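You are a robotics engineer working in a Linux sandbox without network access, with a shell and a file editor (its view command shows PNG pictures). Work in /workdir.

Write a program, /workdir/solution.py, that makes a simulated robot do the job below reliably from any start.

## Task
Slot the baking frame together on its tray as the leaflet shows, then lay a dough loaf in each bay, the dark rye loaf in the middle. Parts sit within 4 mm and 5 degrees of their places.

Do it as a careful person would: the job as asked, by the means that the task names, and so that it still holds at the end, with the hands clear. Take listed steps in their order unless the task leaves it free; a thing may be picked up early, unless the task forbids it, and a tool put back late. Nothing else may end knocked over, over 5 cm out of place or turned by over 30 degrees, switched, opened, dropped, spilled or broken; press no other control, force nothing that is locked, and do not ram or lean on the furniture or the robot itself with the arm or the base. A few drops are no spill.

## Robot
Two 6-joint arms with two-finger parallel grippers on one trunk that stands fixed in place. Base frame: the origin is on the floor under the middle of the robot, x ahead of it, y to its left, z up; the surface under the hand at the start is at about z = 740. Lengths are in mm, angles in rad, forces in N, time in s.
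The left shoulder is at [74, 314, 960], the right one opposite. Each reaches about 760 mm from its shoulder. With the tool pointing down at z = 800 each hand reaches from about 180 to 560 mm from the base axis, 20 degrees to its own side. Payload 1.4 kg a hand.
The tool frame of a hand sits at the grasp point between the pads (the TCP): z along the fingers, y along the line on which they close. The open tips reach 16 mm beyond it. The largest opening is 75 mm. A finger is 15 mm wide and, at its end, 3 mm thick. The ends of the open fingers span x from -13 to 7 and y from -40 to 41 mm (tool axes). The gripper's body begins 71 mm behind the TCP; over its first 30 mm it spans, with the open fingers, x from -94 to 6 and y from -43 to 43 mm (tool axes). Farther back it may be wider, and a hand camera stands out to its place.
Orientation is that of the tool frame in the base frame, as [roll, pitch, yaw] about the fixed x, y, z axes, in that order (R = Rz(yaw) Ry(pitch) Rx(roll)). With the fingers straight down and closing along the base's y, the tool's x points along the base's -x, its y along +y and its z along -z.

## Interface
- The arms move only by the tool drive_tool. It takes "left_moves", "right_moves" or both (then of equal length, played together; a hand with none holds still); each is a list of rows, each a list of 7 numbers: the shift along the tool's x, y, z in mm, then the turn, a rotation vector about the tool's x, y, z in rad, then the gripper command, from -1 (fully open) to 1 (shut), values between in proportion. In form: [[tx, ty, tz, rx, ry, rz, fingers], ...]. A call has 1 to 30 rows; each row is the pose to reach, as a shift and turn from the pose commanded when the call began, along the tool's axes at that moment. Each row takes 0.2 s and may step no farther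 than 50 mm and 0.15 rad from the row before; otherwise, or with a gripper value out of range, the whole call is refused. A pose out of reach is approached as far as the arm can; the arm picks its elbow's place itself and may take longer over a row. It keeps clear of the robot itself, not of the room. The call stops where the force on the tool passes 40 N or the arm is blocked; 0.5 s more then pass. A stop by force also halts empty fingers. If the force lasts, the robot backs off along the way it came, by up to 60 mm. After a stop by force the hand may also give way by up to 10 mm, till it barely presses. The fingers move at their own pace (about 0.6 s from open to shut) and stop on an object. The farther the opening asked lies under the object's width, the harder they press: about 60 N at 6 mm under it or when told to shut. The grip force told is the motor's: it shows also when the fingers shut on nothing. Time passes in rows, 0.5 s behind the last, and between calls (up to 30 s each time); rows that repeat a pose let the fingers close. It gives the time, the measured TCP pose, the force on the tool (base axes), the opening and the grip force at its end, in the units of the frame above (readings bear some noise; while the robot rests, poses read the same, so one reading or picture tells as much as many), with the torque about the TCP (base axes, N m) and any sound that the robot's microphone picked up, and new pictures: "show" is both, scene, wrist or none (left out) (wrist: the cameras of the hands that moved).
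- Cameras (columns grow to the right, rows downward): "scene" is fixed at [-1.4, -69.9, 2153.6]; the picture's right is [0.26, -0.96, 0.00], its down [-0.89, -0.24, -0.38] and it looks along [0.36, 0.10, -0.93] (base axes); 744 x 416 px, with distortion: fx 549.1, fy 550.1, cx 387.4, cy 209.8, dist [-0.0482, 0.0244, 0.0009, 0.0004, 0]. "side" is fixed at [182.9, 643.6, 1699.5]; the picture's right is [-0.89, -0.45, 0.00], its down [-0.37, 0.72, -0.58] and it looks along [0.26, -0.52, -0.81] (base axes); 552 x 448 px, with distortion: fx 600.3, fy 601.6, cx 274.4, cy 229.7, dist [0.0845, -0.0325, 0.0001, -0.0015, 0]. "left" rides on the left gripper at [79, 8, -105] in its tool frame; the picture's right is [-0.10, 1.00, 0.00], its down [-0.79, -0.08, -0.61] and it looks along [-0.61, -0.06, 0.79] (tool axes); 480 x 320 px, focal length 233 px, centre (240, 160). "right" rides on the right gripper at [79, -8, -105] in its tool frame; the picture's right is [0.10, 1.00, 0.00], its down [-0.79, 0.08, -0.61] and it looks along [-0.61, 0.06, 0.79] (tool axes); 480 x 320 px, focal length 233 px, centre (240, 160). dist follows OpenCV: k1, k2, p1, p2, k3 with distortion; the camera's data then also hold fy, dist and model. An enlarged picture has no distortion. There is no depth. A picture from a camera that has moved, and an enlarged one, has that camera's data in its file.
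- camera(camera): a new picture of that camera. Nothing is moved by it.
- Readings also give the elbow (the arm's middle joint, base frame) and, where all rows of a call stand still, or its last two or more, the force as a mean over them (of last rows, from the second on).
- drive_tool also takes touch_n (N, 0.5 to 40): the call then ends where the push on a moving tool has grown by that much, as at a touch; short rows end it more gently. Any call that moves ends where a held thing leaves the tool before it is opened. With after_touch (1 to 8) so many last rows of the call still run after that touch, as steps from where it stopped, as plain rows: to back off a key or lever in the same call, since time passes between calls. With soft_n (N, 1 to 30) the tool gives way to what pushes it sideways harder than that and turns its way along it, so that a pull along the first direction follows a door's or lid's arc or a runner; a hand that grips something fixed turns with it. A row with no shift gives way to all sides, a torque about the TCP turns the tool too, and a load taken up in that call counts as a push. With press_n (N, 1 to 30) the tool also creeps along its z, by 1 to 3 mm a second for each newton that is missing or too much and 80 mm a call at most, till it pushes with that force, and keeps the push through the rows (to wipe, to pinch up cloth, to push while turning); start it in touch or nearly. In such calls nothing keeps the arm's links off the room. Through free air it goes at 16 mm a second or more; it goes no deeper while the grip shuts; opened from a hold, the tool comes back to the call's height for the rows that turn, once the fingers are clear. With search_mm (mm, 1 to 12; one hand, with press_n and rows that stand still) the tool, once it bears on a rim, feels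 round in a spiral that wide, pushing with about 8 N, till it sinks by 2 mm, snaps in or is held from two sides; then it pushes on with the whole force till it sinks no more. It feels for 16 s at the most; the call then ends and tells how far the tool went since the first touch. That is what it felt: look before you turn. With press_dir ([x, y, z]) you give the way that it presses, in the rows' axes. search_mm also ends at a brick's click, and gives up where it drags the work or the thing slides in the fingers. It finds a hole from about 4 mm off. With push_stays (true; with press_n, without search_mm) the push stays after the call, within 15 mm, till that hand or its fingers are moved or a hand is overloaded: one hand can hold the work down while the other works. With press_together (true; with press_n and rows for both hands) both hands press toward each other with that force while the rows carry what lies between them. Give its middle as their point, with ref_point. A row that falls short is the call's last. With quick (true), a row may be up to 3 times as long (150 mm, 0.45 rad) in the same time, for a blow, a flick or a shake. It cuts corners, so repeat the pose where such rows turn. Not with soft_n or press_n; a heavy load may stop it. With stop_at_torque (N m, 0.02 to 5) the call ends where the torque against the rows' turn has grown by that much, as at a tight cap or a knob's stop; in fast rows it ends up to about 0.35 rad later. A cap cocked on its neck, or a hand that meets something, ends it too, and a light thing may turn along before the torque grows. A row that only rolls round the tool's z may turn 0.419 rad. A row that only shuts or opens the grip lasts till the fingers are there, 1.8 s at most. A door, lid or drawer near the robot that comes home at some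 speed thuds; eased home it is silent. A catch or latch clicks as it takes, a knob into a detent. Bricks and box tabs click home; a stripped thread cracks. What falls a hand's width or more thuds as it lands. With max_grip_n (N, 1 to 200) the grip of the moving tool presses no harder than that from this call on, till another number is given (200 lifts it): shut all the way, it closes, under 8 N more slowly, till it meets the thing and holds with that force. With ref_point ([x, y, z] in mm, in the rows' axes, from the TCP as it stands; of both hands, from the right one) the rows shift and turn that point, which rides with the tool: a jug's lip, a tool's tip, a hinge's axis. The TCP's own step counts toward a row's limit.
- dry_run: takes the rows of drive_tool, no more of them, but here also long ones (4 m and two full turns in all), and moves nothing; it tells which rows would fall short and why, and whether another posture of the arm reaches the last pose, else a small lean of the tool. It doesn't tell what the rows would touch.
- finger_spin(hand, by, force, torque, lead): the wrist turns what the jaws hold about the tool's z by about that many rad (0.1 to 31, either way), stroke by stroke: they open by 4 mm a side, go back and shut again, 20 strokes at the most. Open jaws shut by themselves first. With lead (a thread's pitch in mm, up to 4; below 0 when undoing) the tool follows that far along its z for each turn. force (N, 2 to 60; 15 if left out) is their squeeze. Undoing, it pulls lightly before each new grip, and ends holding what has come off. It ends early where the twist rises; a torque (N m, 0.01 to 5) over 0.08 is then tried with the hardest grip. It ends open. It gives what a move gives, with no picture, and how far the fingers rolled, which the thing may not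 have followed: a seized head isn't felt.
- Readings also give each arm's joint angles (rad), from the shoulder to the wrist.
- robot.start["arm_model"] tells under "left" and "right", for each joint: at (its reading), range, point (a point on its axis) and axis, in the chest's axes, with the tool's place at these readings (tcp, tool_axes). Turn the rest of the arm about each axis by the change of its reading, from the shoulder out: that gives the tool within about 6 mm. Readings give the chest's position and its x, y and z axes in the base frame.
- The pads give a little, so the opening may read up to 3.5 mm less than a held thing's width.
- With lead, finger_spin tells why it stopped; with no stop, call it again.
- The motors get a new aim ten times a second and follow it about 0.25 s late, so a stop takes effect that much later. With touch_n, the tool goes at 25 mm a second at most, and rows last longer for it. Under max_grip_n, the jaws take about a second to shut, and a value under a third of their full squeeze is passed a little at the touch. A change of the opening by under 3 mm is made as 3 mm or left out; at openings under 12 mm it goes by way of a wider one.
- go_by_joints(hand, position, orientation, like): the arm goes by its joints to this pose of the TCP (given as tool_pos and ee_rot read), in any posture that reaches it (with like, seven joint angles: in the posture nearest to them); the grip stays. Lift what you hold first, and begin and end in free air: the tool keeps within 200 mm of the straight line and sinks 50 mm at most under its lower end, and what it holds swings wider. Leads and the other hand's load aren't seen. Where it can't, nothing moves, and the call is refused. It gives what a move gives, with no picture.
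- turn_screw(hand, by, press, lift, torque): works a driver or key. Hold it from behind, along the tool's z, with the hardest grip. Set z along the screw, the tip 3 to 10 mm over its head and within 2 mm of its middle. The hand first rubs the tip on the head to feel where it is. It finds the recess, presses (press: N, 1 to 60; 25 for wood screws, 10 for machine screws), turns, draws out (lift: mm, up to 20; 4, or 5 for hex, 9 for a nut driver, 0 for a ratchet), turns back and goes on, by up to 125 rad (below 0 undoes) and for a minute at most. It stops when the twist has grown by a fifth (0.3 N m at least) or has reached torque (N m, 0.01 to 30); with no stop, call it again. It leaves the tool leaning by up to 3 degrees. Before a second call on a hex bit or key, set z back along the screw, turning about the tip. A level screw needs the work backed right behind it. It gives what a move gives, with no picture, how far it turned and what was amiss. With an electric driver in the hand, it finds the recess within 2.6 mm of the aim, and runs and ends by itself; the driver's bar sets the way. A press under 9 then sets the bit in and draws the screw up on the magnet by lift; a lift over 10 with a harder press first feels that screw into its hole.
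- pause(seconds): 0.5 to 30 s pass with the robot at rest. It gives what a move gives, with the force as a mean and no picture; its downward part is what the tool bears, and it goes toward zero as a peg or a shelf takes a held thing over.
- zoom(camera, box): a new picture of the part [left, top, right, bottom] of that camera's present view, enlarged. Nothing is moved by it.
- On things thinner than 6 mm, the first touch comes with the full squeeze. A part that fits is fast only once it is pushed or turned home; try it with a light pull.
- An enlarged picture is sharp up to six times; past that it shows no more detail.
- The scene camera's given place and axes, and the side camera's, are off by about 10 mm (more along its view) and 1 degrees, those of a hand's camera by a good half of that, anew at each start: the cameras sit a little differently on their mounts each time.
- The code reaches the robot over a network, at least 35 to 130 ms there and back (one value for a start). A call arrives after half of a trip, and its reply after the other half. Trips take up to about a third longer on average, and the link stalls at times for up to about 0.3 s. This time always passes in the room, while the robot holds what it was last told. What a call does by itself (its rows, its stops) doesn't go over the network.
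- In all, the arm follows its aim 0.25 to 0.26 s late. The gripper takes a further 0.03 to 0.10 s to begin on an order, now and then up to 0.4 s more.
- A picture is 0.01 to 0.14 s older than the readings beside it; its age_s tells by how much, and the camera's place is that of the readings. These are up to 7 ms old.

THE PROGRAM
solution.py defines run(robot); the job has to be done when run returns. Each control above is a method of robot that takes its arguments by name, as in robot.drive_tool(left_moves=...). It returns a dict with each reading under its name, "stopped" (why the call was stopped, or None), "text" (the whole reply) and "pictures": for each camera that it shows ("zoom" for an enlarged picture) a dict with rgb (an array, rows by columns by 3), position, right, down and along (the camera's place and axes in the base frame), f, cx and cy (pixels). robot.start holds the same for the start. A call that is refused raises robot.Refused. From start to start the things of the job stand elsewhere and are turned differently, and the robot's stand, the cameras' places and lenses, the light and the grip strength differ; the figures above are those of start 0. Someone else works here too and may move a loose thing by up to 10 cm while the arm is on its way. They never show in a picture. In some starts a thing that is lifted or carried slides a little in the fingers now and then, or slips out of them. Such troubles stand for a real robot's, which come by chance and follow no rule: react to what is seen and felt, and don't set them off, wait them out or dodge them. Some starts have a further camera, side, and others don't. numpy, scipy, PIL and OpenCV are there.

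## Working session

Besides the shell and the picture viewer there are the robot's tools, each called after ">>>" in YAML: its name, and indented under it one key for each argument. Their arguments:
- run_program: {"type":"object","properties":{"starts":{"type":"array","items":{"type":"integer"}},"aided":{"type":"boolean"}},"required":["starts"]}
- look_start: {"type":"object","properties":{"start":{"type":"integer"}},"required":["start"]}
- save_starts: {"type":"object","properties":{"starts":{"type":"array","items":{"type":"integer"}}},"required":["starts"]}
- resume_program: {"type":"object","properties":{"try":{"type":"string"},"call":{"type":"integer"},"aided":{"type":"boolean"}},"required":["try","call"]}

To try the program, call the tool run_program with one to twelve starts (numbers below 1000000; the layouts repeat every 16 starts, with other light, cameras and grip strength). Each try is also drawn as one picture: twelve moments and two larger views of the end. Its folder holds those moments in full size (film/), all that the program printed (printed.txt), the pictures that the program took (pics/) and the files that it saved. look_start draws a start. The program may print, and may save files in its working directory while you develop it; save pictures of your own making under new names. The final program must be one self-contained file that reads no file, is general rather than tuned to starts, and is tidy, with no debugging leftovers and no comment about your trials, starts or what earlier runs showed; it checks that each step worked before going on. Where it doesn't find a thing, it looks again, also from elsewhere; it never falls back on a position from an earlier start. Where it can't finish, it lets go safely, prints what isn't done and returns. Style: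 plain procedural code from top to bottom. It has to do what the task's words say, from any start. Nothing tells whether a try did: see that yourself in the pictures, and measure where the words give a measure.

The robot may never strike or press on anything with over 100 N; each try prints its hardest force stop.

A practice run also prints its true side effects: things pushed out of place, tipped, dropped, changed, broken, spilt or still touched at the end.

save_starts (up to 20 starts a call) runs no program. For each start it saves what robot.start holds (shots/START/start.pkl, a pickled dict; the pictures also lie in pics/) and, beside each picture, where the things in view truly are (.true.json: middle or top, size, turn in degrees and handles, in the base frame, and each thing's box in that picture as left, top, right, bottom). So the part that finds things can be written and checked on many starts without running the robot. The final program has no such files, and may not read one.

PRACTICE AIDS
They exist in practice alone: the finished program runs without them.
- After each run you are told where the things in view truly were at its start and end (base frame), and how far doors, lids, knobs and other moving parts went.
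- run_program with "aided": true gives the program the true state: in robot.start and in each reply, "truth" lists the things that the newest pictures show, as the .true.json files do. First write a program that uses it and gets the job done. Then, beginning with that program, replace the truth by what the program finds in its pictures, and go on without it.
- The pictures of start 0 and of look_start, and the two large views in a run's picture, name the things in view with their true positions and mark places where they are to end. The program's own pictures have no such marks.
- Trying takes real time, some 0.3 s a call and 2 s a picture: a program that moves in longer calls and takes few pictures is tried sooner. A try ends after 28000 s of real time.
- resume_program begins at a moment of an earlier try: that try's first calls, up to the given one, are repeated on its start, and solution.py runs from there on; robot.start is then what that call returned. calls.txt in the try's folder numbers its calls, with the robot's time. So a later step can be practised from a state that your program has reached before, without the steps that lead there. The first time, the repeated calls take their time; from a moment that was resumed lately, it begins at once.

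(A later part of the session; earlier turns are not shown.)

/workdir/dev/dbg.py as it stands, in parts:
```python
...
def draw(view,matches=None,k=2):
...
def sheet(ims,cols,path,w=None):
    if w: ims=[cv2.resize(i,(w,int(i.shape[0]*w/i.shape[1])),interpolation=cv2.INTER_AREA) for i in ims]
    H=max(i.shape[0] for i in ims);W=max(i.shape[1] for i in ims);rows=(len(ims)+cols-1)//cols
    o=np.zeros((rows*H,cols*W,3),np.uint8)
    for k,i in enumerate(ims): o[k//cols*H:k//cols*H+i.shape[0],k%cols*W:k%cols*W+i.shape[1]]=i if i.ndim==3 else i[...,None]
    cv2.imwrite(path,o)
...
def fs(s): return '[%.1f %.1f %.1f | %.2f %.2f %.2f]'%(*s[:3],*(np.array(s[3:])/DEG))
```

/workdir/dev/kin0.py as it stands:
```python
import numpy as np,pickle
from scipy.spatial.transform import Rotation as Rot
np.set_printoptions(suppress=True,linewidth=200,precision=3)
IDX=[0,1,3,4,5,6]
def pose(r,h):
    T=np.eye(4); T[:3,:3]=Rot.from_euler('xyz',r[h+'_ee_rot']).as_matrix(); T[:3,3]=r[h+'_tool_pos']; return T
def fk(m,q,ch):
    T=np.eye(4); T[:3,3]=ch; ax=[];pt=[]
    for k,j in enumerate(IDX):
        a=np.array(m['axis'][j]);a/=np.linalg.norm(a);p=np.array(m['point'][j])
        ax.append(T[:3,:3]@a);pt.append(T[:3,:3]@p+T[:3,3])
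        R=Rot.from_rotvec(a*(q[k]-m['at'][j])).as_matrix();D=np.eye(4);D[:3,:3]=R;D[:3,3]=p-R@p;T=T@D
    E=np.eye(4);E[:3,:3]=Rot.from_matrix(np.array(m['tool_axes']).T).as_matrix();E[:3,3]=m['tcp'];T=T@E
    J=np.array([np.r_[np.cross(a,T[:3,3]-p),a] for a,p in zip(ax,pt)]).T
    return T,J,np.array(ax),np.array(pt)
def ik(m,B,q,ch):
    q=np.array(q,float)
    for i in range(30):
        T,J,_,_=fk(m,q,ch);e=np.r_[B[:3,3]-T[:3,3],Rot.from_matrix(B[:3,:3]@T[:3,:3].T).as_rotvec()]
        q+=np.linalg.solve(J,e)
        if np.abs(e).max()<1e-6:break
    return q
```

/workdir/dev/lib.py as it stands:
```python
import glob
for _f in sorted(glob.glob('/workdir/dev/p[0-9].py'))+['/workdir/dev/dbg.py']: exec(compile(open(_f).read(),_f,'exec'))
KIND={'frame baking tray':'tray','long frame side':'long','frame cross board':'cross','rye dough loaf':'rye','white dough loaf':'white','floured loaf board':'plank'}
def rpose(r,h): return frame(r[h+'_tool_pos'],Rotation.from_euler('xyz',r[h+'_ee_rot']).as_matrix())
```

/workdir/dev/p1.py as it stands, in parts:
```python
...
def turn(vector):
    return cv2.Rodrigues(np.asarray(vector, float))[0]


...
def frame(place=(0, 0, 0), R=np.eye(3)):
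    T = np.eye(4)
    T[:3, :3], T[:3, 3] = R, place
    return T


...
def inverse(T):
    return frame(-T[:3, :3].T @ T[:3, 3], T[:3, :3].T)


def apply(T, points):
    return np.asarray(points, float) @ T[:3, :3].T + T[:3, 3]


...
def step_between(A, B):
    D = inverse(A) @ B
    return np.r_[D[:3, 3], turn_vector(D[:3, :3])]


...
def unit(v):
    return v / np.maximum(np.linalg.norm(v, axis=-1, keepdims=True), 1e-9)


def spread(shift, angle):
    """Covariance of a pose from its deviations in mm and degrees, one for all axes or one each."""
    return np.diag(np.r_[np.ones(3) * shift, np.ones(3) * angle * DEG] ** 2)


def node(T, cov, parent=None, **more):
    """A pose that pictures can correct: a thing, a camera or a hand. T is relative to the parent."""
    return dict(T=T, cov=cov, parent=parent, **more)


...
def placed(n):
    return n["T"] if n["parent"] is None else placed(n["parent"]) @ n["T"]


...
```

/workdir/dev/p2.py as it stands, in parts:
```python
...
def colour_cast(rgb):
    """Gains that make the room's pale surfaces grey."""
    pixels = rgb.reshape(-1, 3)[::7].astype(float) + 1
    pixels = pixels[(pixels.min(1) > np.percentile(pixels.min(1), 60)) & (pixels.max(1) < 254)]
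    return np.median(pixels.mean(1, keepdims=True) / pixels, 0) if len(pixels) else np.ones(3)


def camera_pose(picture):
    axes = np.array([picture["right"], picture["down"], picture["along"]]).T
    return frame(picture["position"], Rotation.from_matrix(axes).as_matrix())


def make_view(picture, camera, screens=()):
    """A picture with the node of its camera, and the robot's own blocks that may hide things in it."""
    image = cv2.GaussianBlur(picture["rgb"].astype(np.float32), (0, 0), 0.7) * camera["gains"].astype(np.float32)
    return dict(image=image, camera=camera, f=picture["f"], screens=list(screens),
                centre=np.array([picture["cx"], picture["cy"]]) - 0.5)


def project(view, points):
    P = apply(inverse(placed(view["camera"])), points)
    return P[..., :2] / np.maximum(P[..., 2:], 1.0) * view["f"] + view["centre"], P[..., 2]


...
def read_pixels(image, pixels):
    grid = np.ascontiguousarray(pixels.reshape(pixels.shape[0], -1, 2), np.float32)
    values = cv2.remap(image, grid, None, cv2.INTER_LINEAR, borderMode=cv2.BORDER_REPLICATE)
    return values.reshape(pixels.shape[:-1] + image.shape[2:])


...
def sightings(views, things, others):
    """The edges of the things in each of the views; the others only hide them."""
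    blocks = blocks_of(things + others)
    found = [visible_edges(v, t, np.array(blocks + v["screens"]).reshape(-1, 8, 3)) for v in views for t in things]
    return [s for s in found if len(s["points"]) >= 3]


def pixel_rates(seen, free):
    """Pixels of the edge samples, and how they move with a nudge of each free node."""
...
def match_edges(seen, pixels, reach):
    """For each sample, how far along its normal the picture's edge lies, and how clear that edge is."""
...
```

View /workdir/v/a.png

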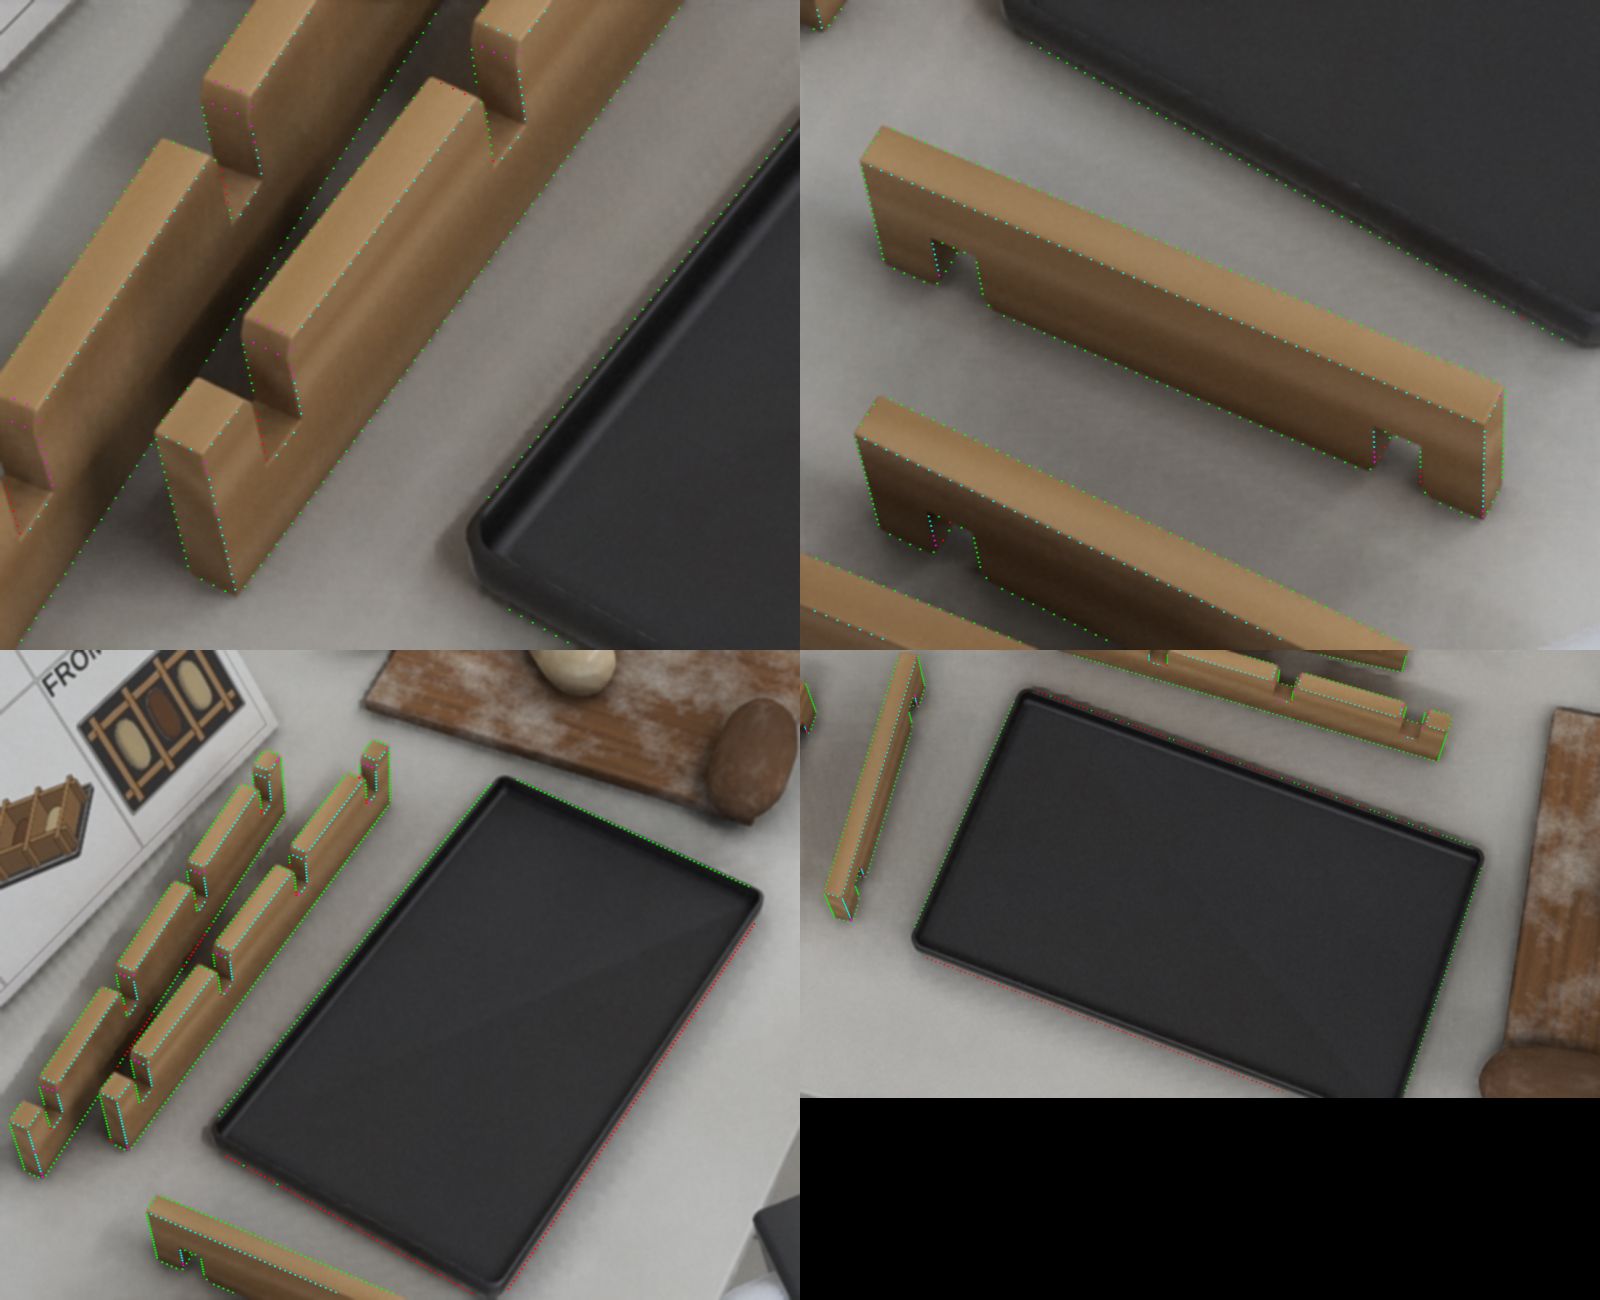

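```bash
cd /workdir; cat > dev/a3.py <<'E'
from lib import *
import kin0
things,cams=pickle.load(open('v/map0.pkl','rb'))
L=pickle.load(open('runs/004_start0/log.pkl','rb'));s=L[0]['r']
def profile(views,tray):
    for seen in sightings(views,[tray],things[1:]):
        v=seen['view'];px=pixel_rates(seen,[])[0];sh,cl=match_edges(seen,px,8)
        u=px+seen['normals']*sh[:,None];C=inverse(placed(tray))@placed(v['camera'])
        rays=np.c_[(u-v['centre'])/v['f'],np.ones(len(u))]@C[:3,:3].T
        for ax,half in((0,167),(1,98.5)):
            for sg in(-1,1):
                k=(sg*seen['points'][:,ax]>half-5)&(cl>.5)
                if k.sum()<10: continue
                r=unit(np.c_[sg*rays[k,ax],rays[k,2]]);n=np.c_[-r[:,1],r[:,0]];e=np.array([sg*C[ax,3]-half,C[2,3]])
                ang=np.median(np.arctan2(n[:,1],n[:,0]));h=np.median(n@e)
                print('f %d ax %d %d ang %.1f support %.2f rel-to-corner %.2f'%(v['f'],ax,sg,ang/DEG,h,h-max(0,16*np.sin(ang))),k.sum())
views=[make_view(e['r']['pictures']['zoom'],cams[e['cam']]) for e in L[80:]]
fit(views,things[1:],list(cams.values())+things[1:],reaches=(4,3,3,3))
profile(views,things[0])
ims=[]
for e in L[:80]:
  for h in HANDS:
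    if h not in e['r']['pictures']: continue
    p=e['r']['pictures'][h];T=rpose(e['r'],h)
    tool=node(T,spread(10,3));cam=node(inverse(T)@camera_pose(p),None,tool,gains=colour_cast(s['pictures'][h]['rgb']))
    scr=[apply(T,box((-80,10),(sg*30,sg*70),(-80,0))) for sg in(-1,1)]+[apply(T,box((-90,10),(-70,70),(-100,-55)))]
    v=make_view(p,cam,scr)
    C=fit([v],things,[tool],coarse=[tool]);ims.append(draw(v))
    print(h,e['tag'],cam['T'][:3,3],fs(step_between(T,tool['T'])),'sd',fs(np.sqrt(np.diag(C))),np.array(e['r'][h+'_joint angles'])[kin0.IDX],'%.2f'%(sum(t['shown']*t['matched'] for t in things)/sum(t['shown'] for t in things)))
sheet([ims[i] for i in(2,4,12,14,19,20)],3,'v/a.png',520)
E
python3 dev/a3.py
```

```text
f 3656 ax 1 1 ang 24.0 support 6.49 rel-to-corner -0.02 39
f 3919 ax 1 1 ang 24.0 support 6.47 rel-to-corner -0.04 46
f 2797 ax 0 -1 ang -24.4 support 0.22 rel-to-corner 0.22 58
f 1315 ax 0 -1 ang -24.5 support -2.18 rel-to-corner -2.18 57
f 1315 ax 0 1 ang 39.3 support 10.54 rel-to-corner 0.41 58
f 1315 ax 1 -1 ang -13.2 support -1.62 rel-to-corner -1.62 104
f 1315 ax 1 1 ang 24.0 support 6.51 rel-to-corner -0.01 104
f 1558 ax 0 -1 ang -24.3 support 1.35 rel-to-corner 1.35 58
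f 1558 ax 1 -1 ang -13.1 support -1.47 rel-to-corner -1.47 30
f 3323 ax 0 -1 ang 11.8 support 3.12 rel-to-corner -0.16 16
f 3323 ax 1 1 ang 20.3 support 3.49 rel-to-corner -2.08 47
f 2064 ax 0 -1 ang 11.8 support 3.10 rel-to-corner -0.19 58
f 2064 ax 0 1 ang 1.7 support 1.08 rel-to-corner 0.62 54
f 2064 ax 1 -1 ang -13.0 support -2.04 rel-to-corner -2.04 84
f 2064 ax 1 1 ang 20.3 support 3.35 rel-to-corner -2.21 104
f 2457 ax 0 -1 ang 11.8 support 3.13 rel-to-corner -0.15 58
f 2457 ax 1 1 ang 20.3 support 3.37 rel-to-corner -2.19 10
f 1423 ax 0 1 ang 1.7 support 0.96 rel-to-corner 0.50 58
f 1423 ax 1 -1 ang -13.0 support -2.10 rel-to-corner -2.10 68
f 1423 ax 1 1 ang 20.3 support 3.28 rel-to-corner -2.28 94
left start [  80.4      8.053 -105.124] [-3.1 5.1 2.7 | -1.78 -1.70 0.15] sd [1.9 1.8 2.6 | 0.43 0.40 0.21] [-0.784  0.407  1.445  1.278  1.574 -0.771] 0.99
right start [  78.852   -7.936 -104.779] [7.7 -6.6 -1.1 | 1.58 1.63 5.09] sd [1.1 1.4 1.7 | 0.21 0.24 0.14] [0.74  0.223 1.536 1.381 1.56  0.726] 0.96
right a [  78.984   -7.792 -104.717] [3.3 -2.8 -6.9 | 1.88 3.07 4.87] sd [0.6 1.0 0.9 | 0.24 0.26 0.08] [0.562 0.747 1.178 1.216 1.562 0.565] 0.93
right p [  79.001   -8.027 -104.515] [2.8 -8.3 -1.6 | 1.84 3.99 4.83] sd [1.4 1.5 1.4 | 0.40 0.42 0.28] [0.604 0.737 1.36  0.855 1.707 0.586] 0.95
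right p [  79.228   -8.03  -104.632] [10.0 -8.9 -1.9 | 0.04 3.73 4.80] sd [0.5 0.4 0.4 | 0.11 0.21 0.09] [0.606 0.726 1.381 0.805 1.604 0.094] 0.96
right p [  79.115   -7.897 -104.693] [3.3 -8.1 -1.8 | 1.86 3.67 4.69] sd [1.2 1.4 1.2 | 0.37 0.33 0.22] [0.607 0.726 1.372 0.845 1.707 0.586] 0.96
right p [  78.99    -8.098 -104.773] [-1.2 -3.1 -2.7 | 3.90 2.10 4.80] sd [0.5 0.9 0.5 | 0.23 0.23 0.11] [0.607 0.728 1.326 0.969 1.792 1.11 ] 0.98
right p [  79.13    -7.831 -104.541] [1.3 -7.5 -2.1 | 2.28 4.09 5.03] sd [1.4 1.9 1.6 | 0.50 0.48 0.34] [0.607 0.726 1.354 0.862 1.73  0.611] 0.95
right p [  78.906   -7.939 -104.87 ] [0.6 -7.0 -1.7 | 1.93 4.27 4.35] sd [1.4 2.0 1.8 | 0.51 0.53 0.30] [0.66  0.798 1.194 1.028 1.85  0.614] 0.97
right p [  78.703   -7.62  -104.696] [3.5 -6.6 -1.5 | 2.03 3.93 4.62] sd [1.4 1.6 1.3 | 0.42 0.43 0.29] [0.616 0.731 1.356 0.86  1.731 0.604] 0.97
right p [  78.799   -7.694 -104.613] [4.9 -6.4 -2.3 | 2.12 3.29 4.84] sd [1.0 1.1 0.7 | 0.27 0.23 0.15] [0.56  0.654 1.513 0.691 1.576 0.588] 0.95
right p [  78.977   -7.781 -104.921] [2.9 -8.1 -2.0 | 1.76 3.45 4.61] sd [1.0 1.3 1.0 | 0.34 0.26 0.17] [0.607 0.691 1.375 0.843 1.705 0.588] 0.96
right p [  79.224   -7.634 -104.39 ] [5.9 -9.9 1.9 | 1.62 3.38 3.72] sd [0.9 1.1 1.1 | 0.29 0.24 0.16] [0.667 0.56  1.686 0.496 1.871 0.599] 0.89
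right p [  78.86    -7.89  -104.896] [4.3 -6.4 -2.3 | 1.96 3.32 4.25] sd [1.0 1.4 1.1 | 0.35 0.27 0.17] [0.616 0.686 1.389 0.834 1.731 0.595] 0.97
right p [  79.283   -7.807 -104.689] [19.8 -1.4 -1.5 | -3.28 1.61 5.05] sd [0.6 0.4 0.3 | 0.15 0.13 0.10] [ 0.742  1.061  0.712  1.353  1.578 -0.812] 0.90
right p [  79.476   -8.049 -104.33 ] [26.4 7.7 7.7 | -5.15 3.21 4.99] sd [0.6 0.4 0.2 | 0.13 0.12 0.11] [ 0.74   1.206  0.438  1.436  1.585 -0.819] 0.85
right p [  79.131   -8.118 -104.891] [10.7 -5.4 -4.0 | 0.53 3.46 5.38] sd [0.5 0.5 0.6 | 0.08 0.27 0.10] [0.691 0.766 1.326 0.935 1.414 0.164] 0.99
right p [  78.854   -7.61  -104.692] [-3.7 2.6 -6.3 | 4.30 0.01 5.44] sd [2.1 1.3 1.4 | 0.46 0.33 0.23] [0.518 0.524 1.815 0.717 1.391 1.73 ] 0.97
right p [  78.955   -7.918 -104.599] [2.9 -1.2 -10.5 | -1.14 3.08 5.13] sd [2.6 2.4 4.9 | 0.49 0.99 0.23] [-0.23   0.145  2.124  0.935  1.367  0.122] 0.98
left p [  80.288    7.871 -104.962] [-4.5 -5.2 -0.3 | 0.01 -3.37 0.18] sd [0.4 0.3 0.4 | 0.08 0.13 0.04] [0.286 0.258 1.829 0.895 1.611 0.276] 0.95
left p [  80.468    8.201 -105.374] [-7.2 -7.5 -2.8 | 0.86 -2.42 -0.33] sd [0.6 0.8 0.3 | 0.20 0.17 0.11] [0.641 0.654 1.47  0.67  1.813 0.585] 0.96
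left g [  80.01     8.112 -105.152] [-7.0 -7.5 -3.3 | 0.84 -2.39 -0.34] sd [0.6 0.9 0.3 | 0.21 0.17 0.10] [0.641 0.654 1.47  0.66  1.815 0.586] 0.90
left g [  80.01     8.112 -105.152] [-7.1 -7.7 -3.3 | 0.84 -2.38 -0.35] sd [0.7 0.9 0.3 | 0.22 0.19 0.11] [0.641 0.654 1.47  0.66  1.815 0.586] 0.87
left g [  79.841    8.111 -105.221] [-7.1 -7.7 -3.3 | 0.82 -2.38 -0.37] sd [0.7 0.9 0.3 | 0.22 0.19 0.11] [0.641 0.654 1.468 0.66  1.815 0.586] 0.88
```

View /workdir/v/a.png

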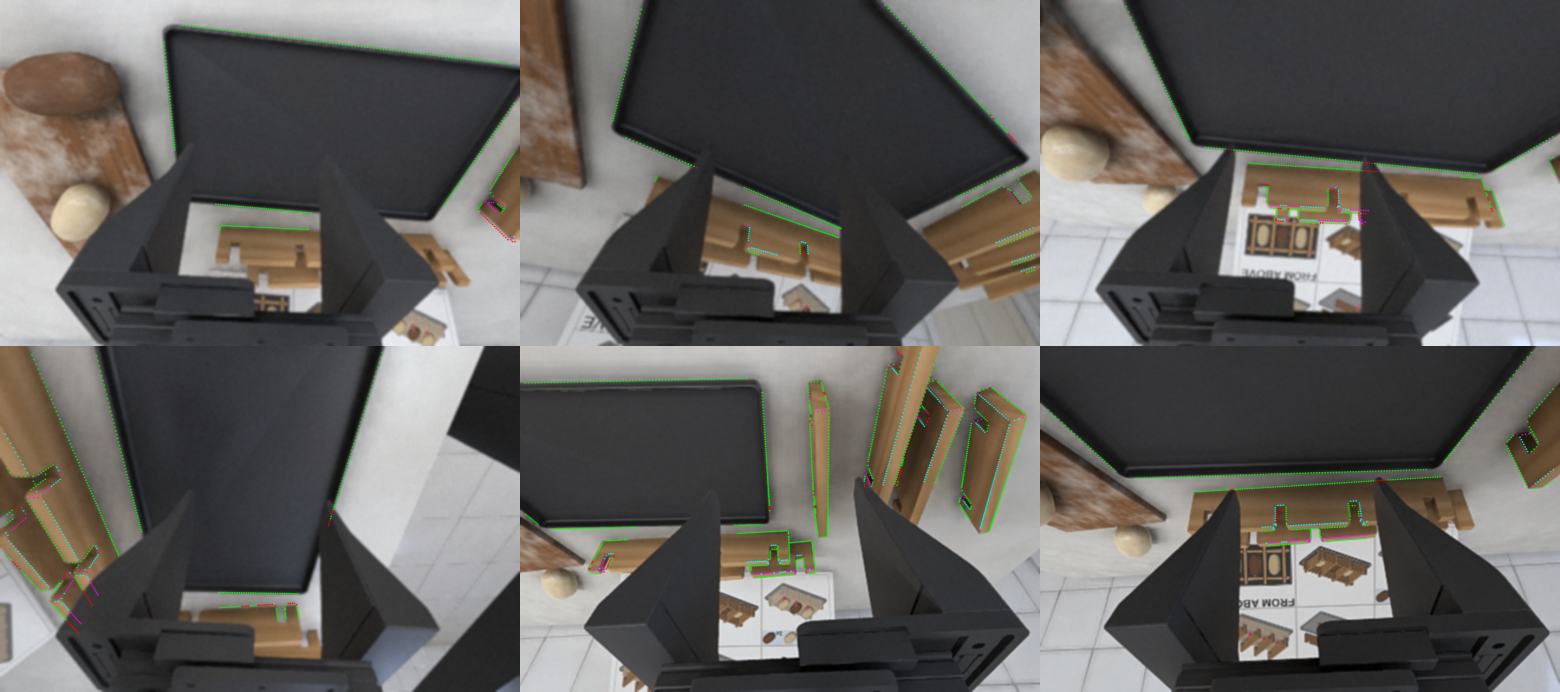

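```bash
cd /workdir; cat > dev/a4.py <<'E'
from lib import *
things,cams=pickle.load(open('v/map0.pkl','rb'))
L=pickle.load(open('runs/004_start0/log.pkl','rb'));s=L[0]['r']
views=[make_view(e['r']['pictures']['zoom'],cams[e['cam']]) for e in L[80:]]
fit(views,things[1:],list(cams.values())+things[1:],reaches=(4,3,3,3))
tray=things[0];ims=[]
for i,ax,sg,z,c in ((1,1,1,16,30),(2,0,-1,0,0),(5,1,1,16,-100),(6,1,-1,0,0),(7,0,-1,16,0),(6,0,1,16,0)):
    v=views[i];half=(167,98.5)[ax]
    d,t=np.meshgrid(np.arange(-15,10,.1),np.arange(-20,20,.1)+c)
    P=np.zeros(d.shape+(3,));P[...,ax]=sg*(half+d);P[...,1-ax]=t;P[...,2]=z
    im=read_pixels(L[80+i]['r']['pictures']['zoom']['rgb'].astype(np.float32),project(v,apply(tray['T'],P))[0])
    print(i,ax,sg,im.mean((0,2))[60:200:5].round().astype(int))
    im=np.clip(im*1.9,0,255).astype(np.uint8)[...,::-1].copy();im[:30,150]=(0,255,0);im[:15,100]=(0,255,255);ims.append(im)
sheet(ims,6,'v/a.png')
E
python3 dev/a4.py
```

```text
1 1 1 [ 55  46  36  28  23  19  17  18  17  17  19  22  25  35  60  63  45  41  72  89  89  91  95 104 114 120 125 126]
2 0 -1 [ 44  41  38  36  35  34  34  35  36  37  39  41  45  49  52  43  44  49  59  71  80  86  91  95  97 100 103 105]
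5 1 1 [66 59 51 41 31 24 19 17 17 18 18 20 21 28 50 62 47 35 45 60 62 63 64 67 68 73 85 99]
6 1 -1 [ 30  29  27  27  29  38  54  70  65  49  42  45  52  65  84 103 113 115 115 116 117 119 121 123 124 126 128 129]
7 0 -1 [ 36  36  36  35  33  30  26  22  21  22  23  24  28  37  43  41  37  47  78  97  97  97  98 101 104 106 109 112]
6 0 1 [ 42  42  41  40  38  36  34  32  30  28  26  25  26  29  31  37  43  44  46  63  85  93  92  93  94  96  99 102]
```

View /workdir/v/a.png

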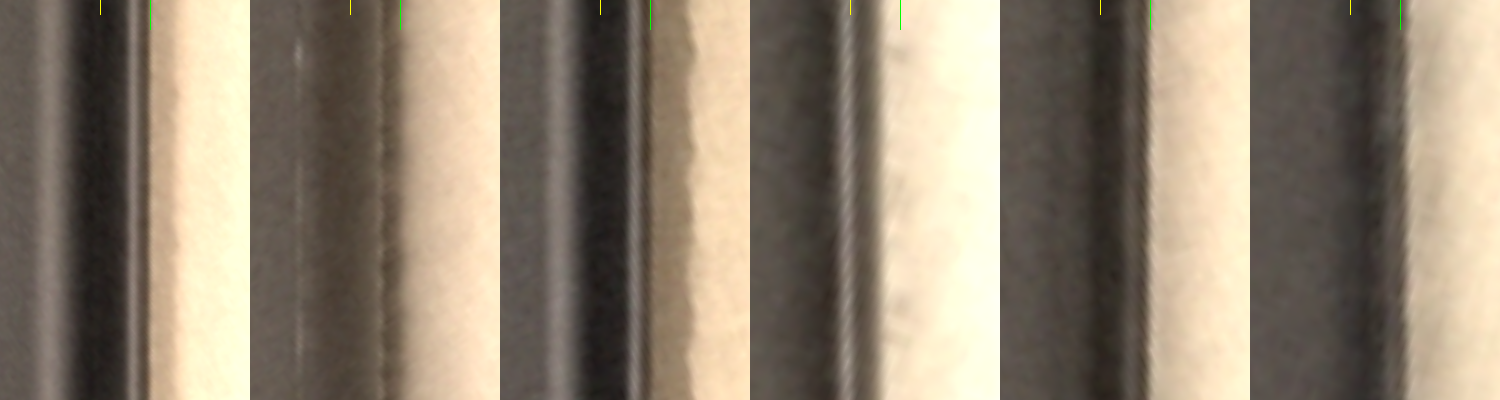

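```bash
cd /workdir; cat > dev/p3.py <<'E'


# ---------------------------------------------------------------- arm kinematics

JOINTS = [0, 1, 3, 4, 5, 6]
SQUARE = np.array([0, 0, 1, 1, 1, 0]) * np.pi / 2
AXES = np.eye(3)[[2, 1, 1, 1, 0, 2]]
DEAD_BAND = np.array([5.0, 21.0, 15.0, 10.0, 12.0, 9.5]) * 1e-3
TOOL_DOWN = np.diag([-1.0, 1.0, -1.0])


def about(axis, point, angle):
    R = turn(axis * angle)
    return frame(point - R @ point, R)


def arm_geometry(start, hand):
    """The arm in its square posture (upper arm up, forearm ahead, tool down), from which its angles are counted."""
    model = start["arm_model"][hand]
    T, points, signs = np.eye(4), [], []
    for j, square, usual in zip(JOINTS, SQUARE, AXES):
        axis, point = unit(np.array(model["axis"][j], float)), np.array(model["point"][j], float)
        points.append(apply(T, point))
        signs.append(np.sign(usual @ T[:3, :3] @ axis))
        T = T @ about(axis, point, square - model["at"][j])
    points, signs = np.array(points), np.array(signs)
    limits = np.sort((np.array(model["range"])[JOINTS] - SQUARE[:, None]) * signs[:, None], 1)
    chest = frame(start["chest position"], Rotation.from_matrix(np.array(start["chest axes"]).T).as_matrix())
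    return dict(hand=hand, points=points, signs=signs, limits=limits, chest=chest,
                square_tool=frame(apply(T, model["tcp"]), TOOL_DOWN))


def links(arm, angles):
    """The tool's pose, and a point and the direction of each joint's axis."""
    T, points, axes = arm["chest"], [], []
    for axis, point, angle in zip(AXES, arm["points"], angles):
        points.append(apply(T, point))
        axes.append(T[:3, :3] @ axis)
        T = T @ about(axis, point, angle)
    return T @ arm["square_tool"], np.array(points), np.array(axes)


def joint_rates(T, points, axes):
    """How the tool shifts and turns, in its own axes, with a turn about each axis."""
    return np.vstack([(np.cross(axes, T[:3, 3] - points) @ T[:3, :3]).T, (axes @ T[:3, :3]).T])


def solve_angles(arm, poses):
    """Joint angles for one or many tool poses, and the room left to a joint's limit or a stretched elbow."""
    T = inverse(arm["chest"]) @ poses
    base, shoulder, elbow, wrist, swivel, roll = arm["points"]
    centre = apply(inverse(arm["square_tool"]), (roll[0], roll[1], swivel[2]))
    W = T[..., :3, :3] @ centre + T[..., :3, 3] - base
    swing = np.arctan2(W[..., 1], W[..., 0])
    ahead = np.stack([np.cos(swing), np.sin(swing), 0 * swing], -1)
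    aside = np.cross(UP, ahead)
    x, y, z = (T[..., :3, k] for k in range(3))
    pitch = np.arctan2(-np.sum(z * ahead, -1), -z[..., 2])
    sway = np.arcsin(np.clip(np.sum(z * aside, -1), -1, 1))
    spin = np.arctan2(-np.sum(x * aside, -1), np.sum(y * aside, -1))
    drop = wrist[2] - swivel[2]
    out = np.hypot(W[..., 0], W[..., 1]) + drop * np.sin(pitch) - (shoulder - base)[0]
    high = W[..., 2] + drop * np.cos(pitch) - (shoulder - base)[2]
    upper, fore = np.linalg.norm(elbow - shoulder), np.linalg.norm(wrist - elbow)
    stretch = (out ** 2 + high ** 2 - upper ** 2 - fore ** 2) / (2 * upper * fore)
    bend = np.arccos(np.clip(stretch, -1, 1))
    lift = np.arctan2(out, high) - np.arctan2(fore * np.sin(bend), upper + fore * np.cos(bend))
    fold = bend - np.arctan2(*(wrist - elbow)[[0, 2]])
    angles = np.stack([swing, lift, fold, pitch - lift - fold, sway, spin], -1)
    room = np.minimum(angles - arm["limits"][:, 0], arm["limits"][:, 1] - angles).min(-1)
    return angles, np.minimum(room, 0.5 * (bend - 0.3) - np.maximum(stretch - 1, 0))


def read_angles(arm, reply):
    """The joint readings, refined by the finer reading of the tool's place."""
    angles = (np.array(reply[arm["hand"] + "_joint angles"])[JOINTS] - SQUARE) * arm["signs"]
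    T, points, axes = links(arm, angles)
    J = np.cross(axes, T[:3, 3] - points).T
    return angles + J.T @ np.linalg.solve(J @ J.T + 150.0 ** 2 * np.eye(3), reply[arm["hand"] + "_tool_pos"] - T[:3, 3])
E
cat > dev/t1.py <<'E'
def tool(p,yaw=0,tilt=0,lean=0):
    return frame(p,turn(UP*yaw*DEG)@TOOL_DOWN@Rotation.from_euler('XY',[lean,-tilt],degrees=True).as_matrix())
LOG=[]
def send(robot,arm,cmds,tag,goal=None,**kw):
    rows=[[*map(float,step_between(links(arm,arm['cmd'])[0],links(arm,c)[0])),-1] for c in cmds]
    r=robot.drive_tool(**{arm['hand']+'_moves':rows},**kw)
    a=read_angles(arm,r);LOG.append(dict(tag=tag,h=arm['hand'],a0=arm['a'],c0=arm['cmd'],cmds=np.array(cmds),a=a,goal=goal,stop=r['stopped'],f=r[arm['hand']+'_contact_force'],t=r['time_s']))
    arm['cmd']=cmds[-1];arm['a']=a
def line(arm,g):
    d=step_between(links(arm,arm['cmd'])[0],links(arm,g)[0]);n=int(max(np.linalg.norm(d[:3])/25,np.linalg.norm(d[3:])/.08))+1
    return [arm['cmd']+(g-arm['cmd'])*k/n for k in range(1,n+1)]
def run(robot):
    rng=np.random.default_rng(1)
    for h,sg in(('right',-1),('left',1)):
        arm=arm_geometry(robot.start,h)
        T=tool([440,sg*70,880],0,20)
        r=robot.go_by_joints(hand=h,position=T[:3,3].tolist(),orientation=Rotation.from_matrix(T[:3,:3]).as_euler('xyz').tolist(),like=robot.start[h+'_joint angles'])
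        arm['cmd']=solve_angles(arm,T)[0];arm['a']=read_angles(arm,r);print(r['time_s'],(arm['cmd']-arm['a'])*1e3);a0=arm['cmd'].copy()
        for k in range(40):
            size=[.05,.015,.005,.002][k%4]
            g=(a0 if k%4==0 else arm['a'])+size*rng.uniform(.5,1.5,6)*rng.choice([-1,1],6)
            c=g+DEAD_BAND*np.sign(g-arm['a']);send(robot,arm,line(arm,c)+[c]*2,'step%d'%(k%4),g)
            if k<8: send(robot,arm,[c]*3,'wait',g)
        for k in range(12):
            g=a0+.02*rng.normal(size=6);send(robot,arm,line(arm,g),'pre',g)
            amps=np.repeat(np.linspace(1.5,.5,12)*(-1)**np.arange(12),2) if k%2 else np.linspace(2,.5,24)*(-1)**np.arange(24)
            send(robot,arm,[g+DEAD_BAND*np.array([1,1,-1,1,1,1])*x for x in amps]+[g],'dither%d'%(k%2),g)
        for sign in(1,-1):
            for k in range(22):
                send(robot,arm,[arm['cmd']+sign*DEAD_BAND*np.array([2,1,-1,1,1,1])*(.09 if sign>0 else .15)]*2,'ramp')
        send(robot,arm,line(arm,solve_angles(arm,tool([300,sg*450,950]))[0]),'park')
    pickle.dump(LOG,open('log.pkl','wb'))
E
cat dev/p[1-3].py dev/dbg.py dev/t1.py > solution.py; cd dev; python3 -c "
from lib import *
d=pickle.load(open('../shots/5/start.pkl','rb'))
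for h in HANDS:
    arm=arm_geometry(d,h);a=read_angles(arm,d);print(a,solve_angles(arm,rpose(d,h)),arm['signs'],arm['limits'].ravel())
    a=a+[.1,.2,-.1,-.4,.3,.5];print((solve_angles(arm,links(arm,a)[0])[0]-a)*1e3)
"
```

```text
[ 0.66  0.41 -0.13 -0.29  0.01 -0.64] (array([ 0.66,  0.41, -0.13, -0.29,  0.01, -0.64]), np.float64(0.2541419716830015)) [-1.  1.  1.  1.  1.  1.] [-3.02  2.58 -1.54  2.06 -1.54  1.48 -3.11 -0.03 -1.54  1.54 -2.06  2.06]
[-0.12 -0.02 -0.13  0.19  0.04  0.12]
[ 0.56  0.31  0.01 -0.32  0.01 -0.55] (array([ 0.56,  0.31,  0.01, -0.32,  0.01, -0.55]), np.float64(0.2849455089205048)) [ 1.  1.  1.  1. -1. -1.] [-2.58  3.02 -1.54  2.06 -1.54  1.48 -3.11 -0.03 -1.54  1.54 -2.06  2.06]
[ 0.01 -0.23  0.34 -0.12 -0.   -0.01]
```

>>> run_program:
  starts: [0,5]
  aided: true

```text
start 0: the program ran to its end; ended at 376 s after 236 calls; force stops 0; side effects: none; picture: runs/007_start0/film.png
truly, at the start (base frame, mm): frame baking tray middle [451.0, 9.0, 748.0], turned -95.0 degrees; long frame side middle [605.0, 35.0, 767.0], turned -92.0 degrees; long frame side middle [651.0, 74.0, 767.0], turned -88.0 degrees; frame cross board middle [465.0, 236.0, 767.0], turned 2.0 degrees; frame cross board middle [426.0, 304.0, 767.0], turned 0.0 degrees; frame cross board middle [476.0, 346.0, 767.0], turned 4.0 degrees; frame cross board middle [486.0, 422.0, 767.0], turned 18.0 degrees; rye dough loaf middle [386.0, -242.0, 771.0], turned -83.0 degrees; white dough loaf middle [543.0, -290.0, 771.0], turned 139.0 degrees; white dough loaf middle [703.0, -278.0, 759.0], turned 150.0 degrees; floured loaf board middle [515.0, -283.0, 746.0], turned -86.0 degrees
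truly, at the end (base frame, mm): frame baking tray middle [451.0, 9.0, 748.0], turned -95.0 degrees; long frame side middle [605.0, 35.0, 767.0], turned -92.0 degrees; long frame side middle [651.0, 74.0, 767.0], turned -88.0 degrees; frame cross board middle [465.0, 236.0, 767.0], turned 2.0 degrees; frame cross board middle [426.0, 304.0, 767.0], turned 0.0 degrees; frame cross board middle [476.0, 346.0, 767.0], turned 4.0 degrees; frame cross board middle [486.0, 422.0, 767.0], turned 18.0 degrees; rye dough loaf middle [386.0, -242.0, 771.0], turned -83.0 degrees; white dough loaf middle [543.0, -290.0, 771.0], turned 139.0 degrees; white dough loaf middle [703.0, -278.0, 759.0], turned 150.0 degrees; floured loaf board middle [515.0, -283.0, 746.0], turned -86.0 degrees
1.0 [  2.37  -0.96 -21.76 -51.11 -21.51  23.58]
189.2 [  9.84  19.6   11.65 -17.38  21.81  38.13]

start 5: the program ran to its end; ended at 391 s after 236 calls; force stops 0; side effects: none; picture: runs/007_start5/film.png
truly, at the start (base frame, mm): frame baking tray middle [415.0, -20.0, 748.0], turned -88.0 degrees; long frame side middle [549.0, -43.0, 767.0], turned -87.0 degrees; long frame side middle [629.0, -21.0, 767.0], turned -95.0 degrees; frame cross board middle [447.0, 189.0, 767.0], turned 6.0 degrees; frame cross board middle [392.0, 237.0, 767.0], turned 6.0 degrees; frame cross board middle [350.0, 284.0, 767.0], turned -6.0 degrees; frame cross board middle [588.0, 318.0, 767.0], turned 6.0 degrees; rye dough loaf middle [273.0, -378.0, 771.0], turned -68.0 degrees; white dough loaf middle [367.0, -387.0, 771.0], turned -60.0 degrees; white dough loaf middle [538.0, -321.0, 771.0], turned 61.0 degrees; floured loaf board middle [408.0, -358.0, 746.0],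 turned -72.0 degrees
truly, at the end (base frame, mm): frame baking tray middle [415.0, -20.0, 748.0], turned -88.0 degrees; long frame side middle [549.0, -43.0, 767.0], turned -87.0 degrees; long frame side middle [629.0, -21.0, 767.0], turned -95.0 degrees; frame cross board middle [447.0, 189.0, 767.0], turned 6.0 degrees; frame cross board middle [392.0, 237.0, 767.0], turned 6.0 degrees; frame cross board middle [350.0, 284.0, 767.0], turned -6.0 degrees; frame cross board middle [588.0, 318.0, 767.0], turned 6.0 degrees; rye dough loaf middle [273.0, -378.0, 771.0], turned -68.0 degrees; white dough loaf middle [367.0, -387.0, 771.0], turned -60.0 degrees; white dough loaf middle [538.0, -321.0, 771.0], turned 61.0 degrees; floured loaf board middle [408.0, -358.0, 746.0], turned -72.0 degrees
1.0 [ -1.47   5.32 -22.   -50.54 -31.7   12.52]
196.4 [  8.22  16.08  12.12 -20.73  30.56  38.46]
```

```bash
cd /workdir; ls runs; cat > dev/a5.py <<'E'
from lib import *
np.set_printoptions(precision=1)
for n,f in enumerate(sorted(glob.glob('runs/00[67]*/log.pkl'))):
    L=pickle.load(open(f,'rb'));d=pickle.load(open('shots/0/start.pkl','rb'))
    for h in HANDS:
        arm=arm_geometry(d,h);print(f,h,{e['stop'] for e in L})
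        for tag in('step0','step1','step2','step3','dither0','dither1','wait'):
            E=[e for e in L if e['h']==h and e['tag']==tag]
            e=np.array([(x['a']-x['goal']) for x in E])*1e3;s=np.array([np.sign(x['goal']-x['a0']) for x in E])
            if tag=='wait': print('wait',np.abs([x['a']-x['a0'] for x in E]).mean(0)*1e3);continue
            co=np.array([np.linalg.lstsq(np.c_[np.ones(len(e)),s[:,j]],e[:,j],rcond=None)[0] for j in range(6)]);res=e-co[:,0]-co[:,1]*s
            c=np.array([links(arm,x['a'])[0][:3,3]-links(arm,x['goal'])[0][:3,3] for x in E])
            print(tag,'bias',co[:,0],'over',co[:,1],'sd',res.std(0),'xyz',c.mean(0),c.std(0))
    if n==0:
        E=[e for e in L if e['h']=='right' and e['tag']=='ramp']
        for e in E[::2]: print((e['a']-E[0]['a0'])*1e3,(e['cmds'][-1]-e['a'])*1e3)
E
python3 dev/a5.py
```

```text
002_start1
003_start0
004_start0
005_start0
007_start0
007_start5
runs/007_start0/log.pkl left {None}
step0 bias [ 1.2  1.7  2.3 -2.1 -3.2  1.6] over [-0.6 -0.5 -0.9  0.2  1.2  0.4] sd [2.7 5.5 7.3 4.6 3.6 7.4] xyz [-0.4  0.1 -1.3] [1.2 1.3 0.9]
step1 bias [ 0.8  3.2  1.5  1.9 -1.8 -1.1] over [-2.3 -4.6  4.4 -1.9  1.3 -1.6] sd [3.5 2.  4.  4.8 2.2 3. ] xyz [-1.2  1.4 -2.6] [1.6 1.8 2. ]
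step2 bias [ 0.6  0.2  2.   0.9 -2.4  0.5] over [-0.  -3.2  0.4  0.3  3.6 -2.2] sd [2.2 1.3 4.1 3.4 1.6 2.3] xyz [-0.6  0.7 -1.5] [1.  1.3 1.7]
step3 bias [-0.1  1.3  0.9 -0.1 -1.2 -0.3] over [ 0.4 -0.9  3.  -0.6  1.7  0.1] sd [1.7 2.1 5.  1.9 2.5 1.5] xyz [-0.4 -0.  -0.8] [1.  1.2 1.2]
dither0 bias [ 0.4  0.8  5.8  0.8 -1.5  0.4] over [-1.6 -1.   2.   0.7 -1.7 -4. ] sd [1.  2.5 1.5 2.2 0.5 1.3] xyz [-1.5  0.7 -1.5] [0.7 0.6 0.8]
dither1 bias [ 1.1  2.   5.4  0.8 -0.9 -1.4] over [-0.7 -2.   2.4 -1.7  0.9 -0.8] sd [0.6 3.9 2.8 1.7 1.2 2.1] xyz [-1.4  1.2 -3. ] [0.6 0.9 1.5]
wait [0.1 0.3 0.9 0.5 0.  0.1]
runs/007_start0/log.pkl right {None}
step0 bias [-0.4  3.4  2.1  0.3  0.7  0.8] over [-0.  -0.6 -0.7  0.7  0.1  1.6] sd [2.6 4.  7.1 5.6 1.9 1.4] xyz [-0.9 -0.7 -2. ] [1.5 1.  1.3]
step1 bias [ 0.7  5.5  0.7 10.6  0.4 -0.3] over [-0.3  0.8  0.9  9.7  0.2 -1.2] sd [2.1 6.  9.  5.  3.  3.1] xyz [-1.4 -0.3 -2.7] [1.1 1.4 1.7]
step2 bias [ 0.6  2.   2.8  1.3 -0.4 -1.2] over [-0.1 -0.4  5.8  3.1  0.3  1.3] sd [1.7 3.3 7.5 4.1 1.9 2.1] xyz [-1.  -0.3 -1. ] [1.4 1.5 1.5]
step3 bias [-0.6  1.7  0.5 -0.4  1.  -0.1] over [1.2 0.2 3.2 2.6 2.  0.9] sd [2.1 1.4 4.2 3.8 1.6 1.9] xyz [-0.7 -0.6 -1.3] [0.8 1.2 1.2]
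dither0 bias [ 0.   8.2  0.8  1.2  0.7 -0.3] over [-1.9 -6.2 -4.   0.2 -2.9 -0.1] sd [0.7 2.4 3.4 2.1 1.  0.7] xyz [-1.2 -0.4 -3.7] [1.2 0.5 2.1]
dither1 bias [ 0.4  5.9  1.   0.4  0.1 -1.5] over [-0.9  0.  -1.   1.2 -1.   0.2] sd [0.8 2.1 2.8 1.9 1.3 1.5] xyz [-1.1 -0.3 -3.1] [0.5 0.4 0.9]
wait [0.1 0.2 0.6 0.5 0.  0.1]
[ 0.8  0.6 -1.   0.7  0.3 -0. ] [ 0.5 -7.4  1.8 -3.1  1.8  3.4]
[ 2.5  0.7 -0.9  0.6  0.2  0. ] [ 0.6 -3.8 -1.  -1.2  4.   5.1]
[ 2.   0.8 -0.8  0.7  2.   0.1] [ 2.9 -0.1 -3.8  0.5  4.4  6.8]
[ 2.6  0.6 -1.1  0.5  2.2 -0. ] [ 4.1  3.9 -6.1  2.5  6.3  8.6]
[ 2.8  1.5 -1.9  3.4  2.3  2. ] [ 5.7  6.7 -8.1  1.4  8.4  8.3]
[ 2.5  1.7 -2.4  2.8  7.2  3.9] [  7.7  10.3 -10.3   3.8   5.7   8.1]
[ 5.8  1.5 -2.7  3.5  5.3  2. ] [  6.2  14.3 -12.6   4.9   9.7  11.7]
[ 7.5  3.6 -8.7  5.5  7.2  4. ] [ 6.4 16.  -9.4  4.7 10.  11.4]
[ 10.9   4.8 -11.1   8.7   7.    4. ] [ 4.7 18.6 -9.7  3.3 12.4 13.1]
[ 13.2   5.8 -12.5   8.6   7.5   3.9] [  4.2  21.4 -10.9   5.2  14.   15. ]
[ 13.1  16.2 -18.6  12.3  16.4   8.9] [ 6.1 14.8 -7.6  3.3  7.2 11.6]
[ 13.6  15.8 -18.6  12.5  15.8   9.1] [ 5.1 13.9 -6.7  2.5  7.1 10.9]
[ 12.2  15.6 -18.7  12.5  16.1  11. ] [ 3.4  7.7 -2.1 -0.5  3.3  6.1]
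[ 13.   16.2 -20.5  14.4  14.4   9. ] [-0.3  0.9  4.2 -5.4  1.4  5.3]
[ 10.8  16.3 -20.1  12.7  13.9   9.1] [-1.1 -5.5  8.4 -6.7 -1.8  2.3]
[  9.6  15.2 -19.2  12.2  12.2   9. ] [ -2.9 -10.7  12.   -9.2  -3.7  -0.4]
[  9.1  14.5 -11.7   3.   12.    9. ] [ -5.4 -16.3   8.9  -3.   -7.1  -3.3]
[ 7.5 14.  -9.7  3.2 12.2  9. ] [ -6.8 -22.1  11.5  -6.2 -10.8  -6.1]
[ 6.  13.5 -2.3  0.  12.4  8.9] [ -8.3 -27.9   8.5  -6.  -14.6  -8.9]
[ 4.5 12.2 -2.6 -0.1  4.2  4. ] [ -9.8 -32.9  13.3  -8.9 -10.   -6.8]
[ 0.6  5.7 -1.8  0.4  2.2 -1. ] [ -9.  -32.7  17.  -12.4 -11.7  -4.7]
[-5.4 -2.9  2.4 -1.7  1.9 -0.9] [ -5.9 -30.4  17.4 -13.3 -14.9  -7.6]
runs/007_start5/log.pkl left {None}
step0 bias [ 0.4  3.1  0.3  2.5 -2.4  2. ] over [-0.1 -0.9  1.5 -0.4 -0.7  0.3] sd [1.3 4.7 4.8 2.  2.3 6.1] xyz [-0.8  0.1 -1.3] [1.1 0.7 1.3]
step1 bias [ 0.2  3.8  2.7  1.3 -1.6 -0.8] over [-1.  -2.1  2.4 -0.6 -1.4 -1.1] sd [1.2 3.5 5.4 4.9 2.  1.8] xyz [-1.4  0.9 -2.9] [0.9 1.  1.6]
step2 bias [ 1.3  3.1  0.   0.9  0.3 -1.1] over [-0.2 -0.8  1.2  0.2 -1.  -2.1] sd [1.8 1.2 4.1 3.  1.5 2.1] xyz [-0.1  0.7 -1.5] [0.8 1.1 1.4]
step3 bias [-0.   2.7  0.2  2.  -1.9 -0.3] over [0.6 0.5 3.3 0.9 0.5 0.2] sd [2.1 2.5 4.2 1.8 1.6 1.4] xyz [-0.7  0.2 -1.2] [1.5 1.1 1.4]
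dither0 bias [-0.   4.3 -0.7  2.6  0.1  0. ] over [-1.9 -0.   0.2 -0.1 -3.  -3.2] sd [1.8 3.3 2.2 1.3 1.7 0.6] xyz [-0.9  0.2 -1.7] [0.9 0.5 1.5]
dither1 bias [ 1.4  3.4  0.2  1.4 -1.2  0.2] over [-1.2 -3.4 -0.9 -1.   1.2  0.4] sd [0.9 2.5 3.7 2.  0.5 0.7] xyz [-0.6  0.4 -2.9] [0.7 0.6 0.5]
wait [0.2 0.2 0.3 0.3 0.1 0.3]
runs/007_start5/log.pkl right {None}
step0 bias [-0.8  3.1  1.3  0.7  0.6  0.6] over [ 0.9 -0.5  3.2 -2.   0.8 -2. ] sd [1.1 2.7 4.9 3.1 1.6 1.8] xyz [-0.7 -0.7 -1.7] [1.3 1.1 1.3]
step1 bias [ 0.7  6.2 -0.6 -0.2  1.4  0.3] over [-0.  -3.4  2.2 -3.4  0.6 -1.7] sd [1.9 3.3 5.4 3.  1.1 3.2] xyz [-1.2 -0.  -2.6] [0.9 1.  1.2]
step2 bias [ 0.2  1.9  3.5 -1.5  0.1 -1.2] over [-0.1  0.2  3.1  1.4  0.7 -0.9] sd [1.7 2.3 3.5 2.7 2.1 2.1] xyz [-0.7 -0.2 -1.4] [0.8 1.2 1. ]
step3 bias [-0.3  0.7  2.6 -1.1 -0.   0.2] over [ 1.5 -0.8  1.6  0.1  1.4 -0.6] sd [1.9 1.  3.5 2.  1.4 1.2] xyz [-0.6 -0.6 -1. ] [0.8 1.1 0.8]
dither0 bias [0.8 7.  1.7 1.2 1.  0.4] over [-1.9 -6.2 -1.3 -1.1 -2.9 -4.3] sd [0.9 2.1 1.2 2.  0.6 1.2] xyz [-1.3 -0.5 -2.6] [0.7 1.  2.3]
dither1 bias [-0.3  3.1  1.6 -1.  -0.5  1.1] over [-0.8  1.2 -1.6 -0.4 -0.7  0. ] sd [0.5 1.8 2.3 0.9 1.1 1.6] xyz [-0.7 -0.6 -2. ] [0.4 0.5 0.8]
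wait [0.2 0.2 0.2 0.3 0.3 0.3]
```

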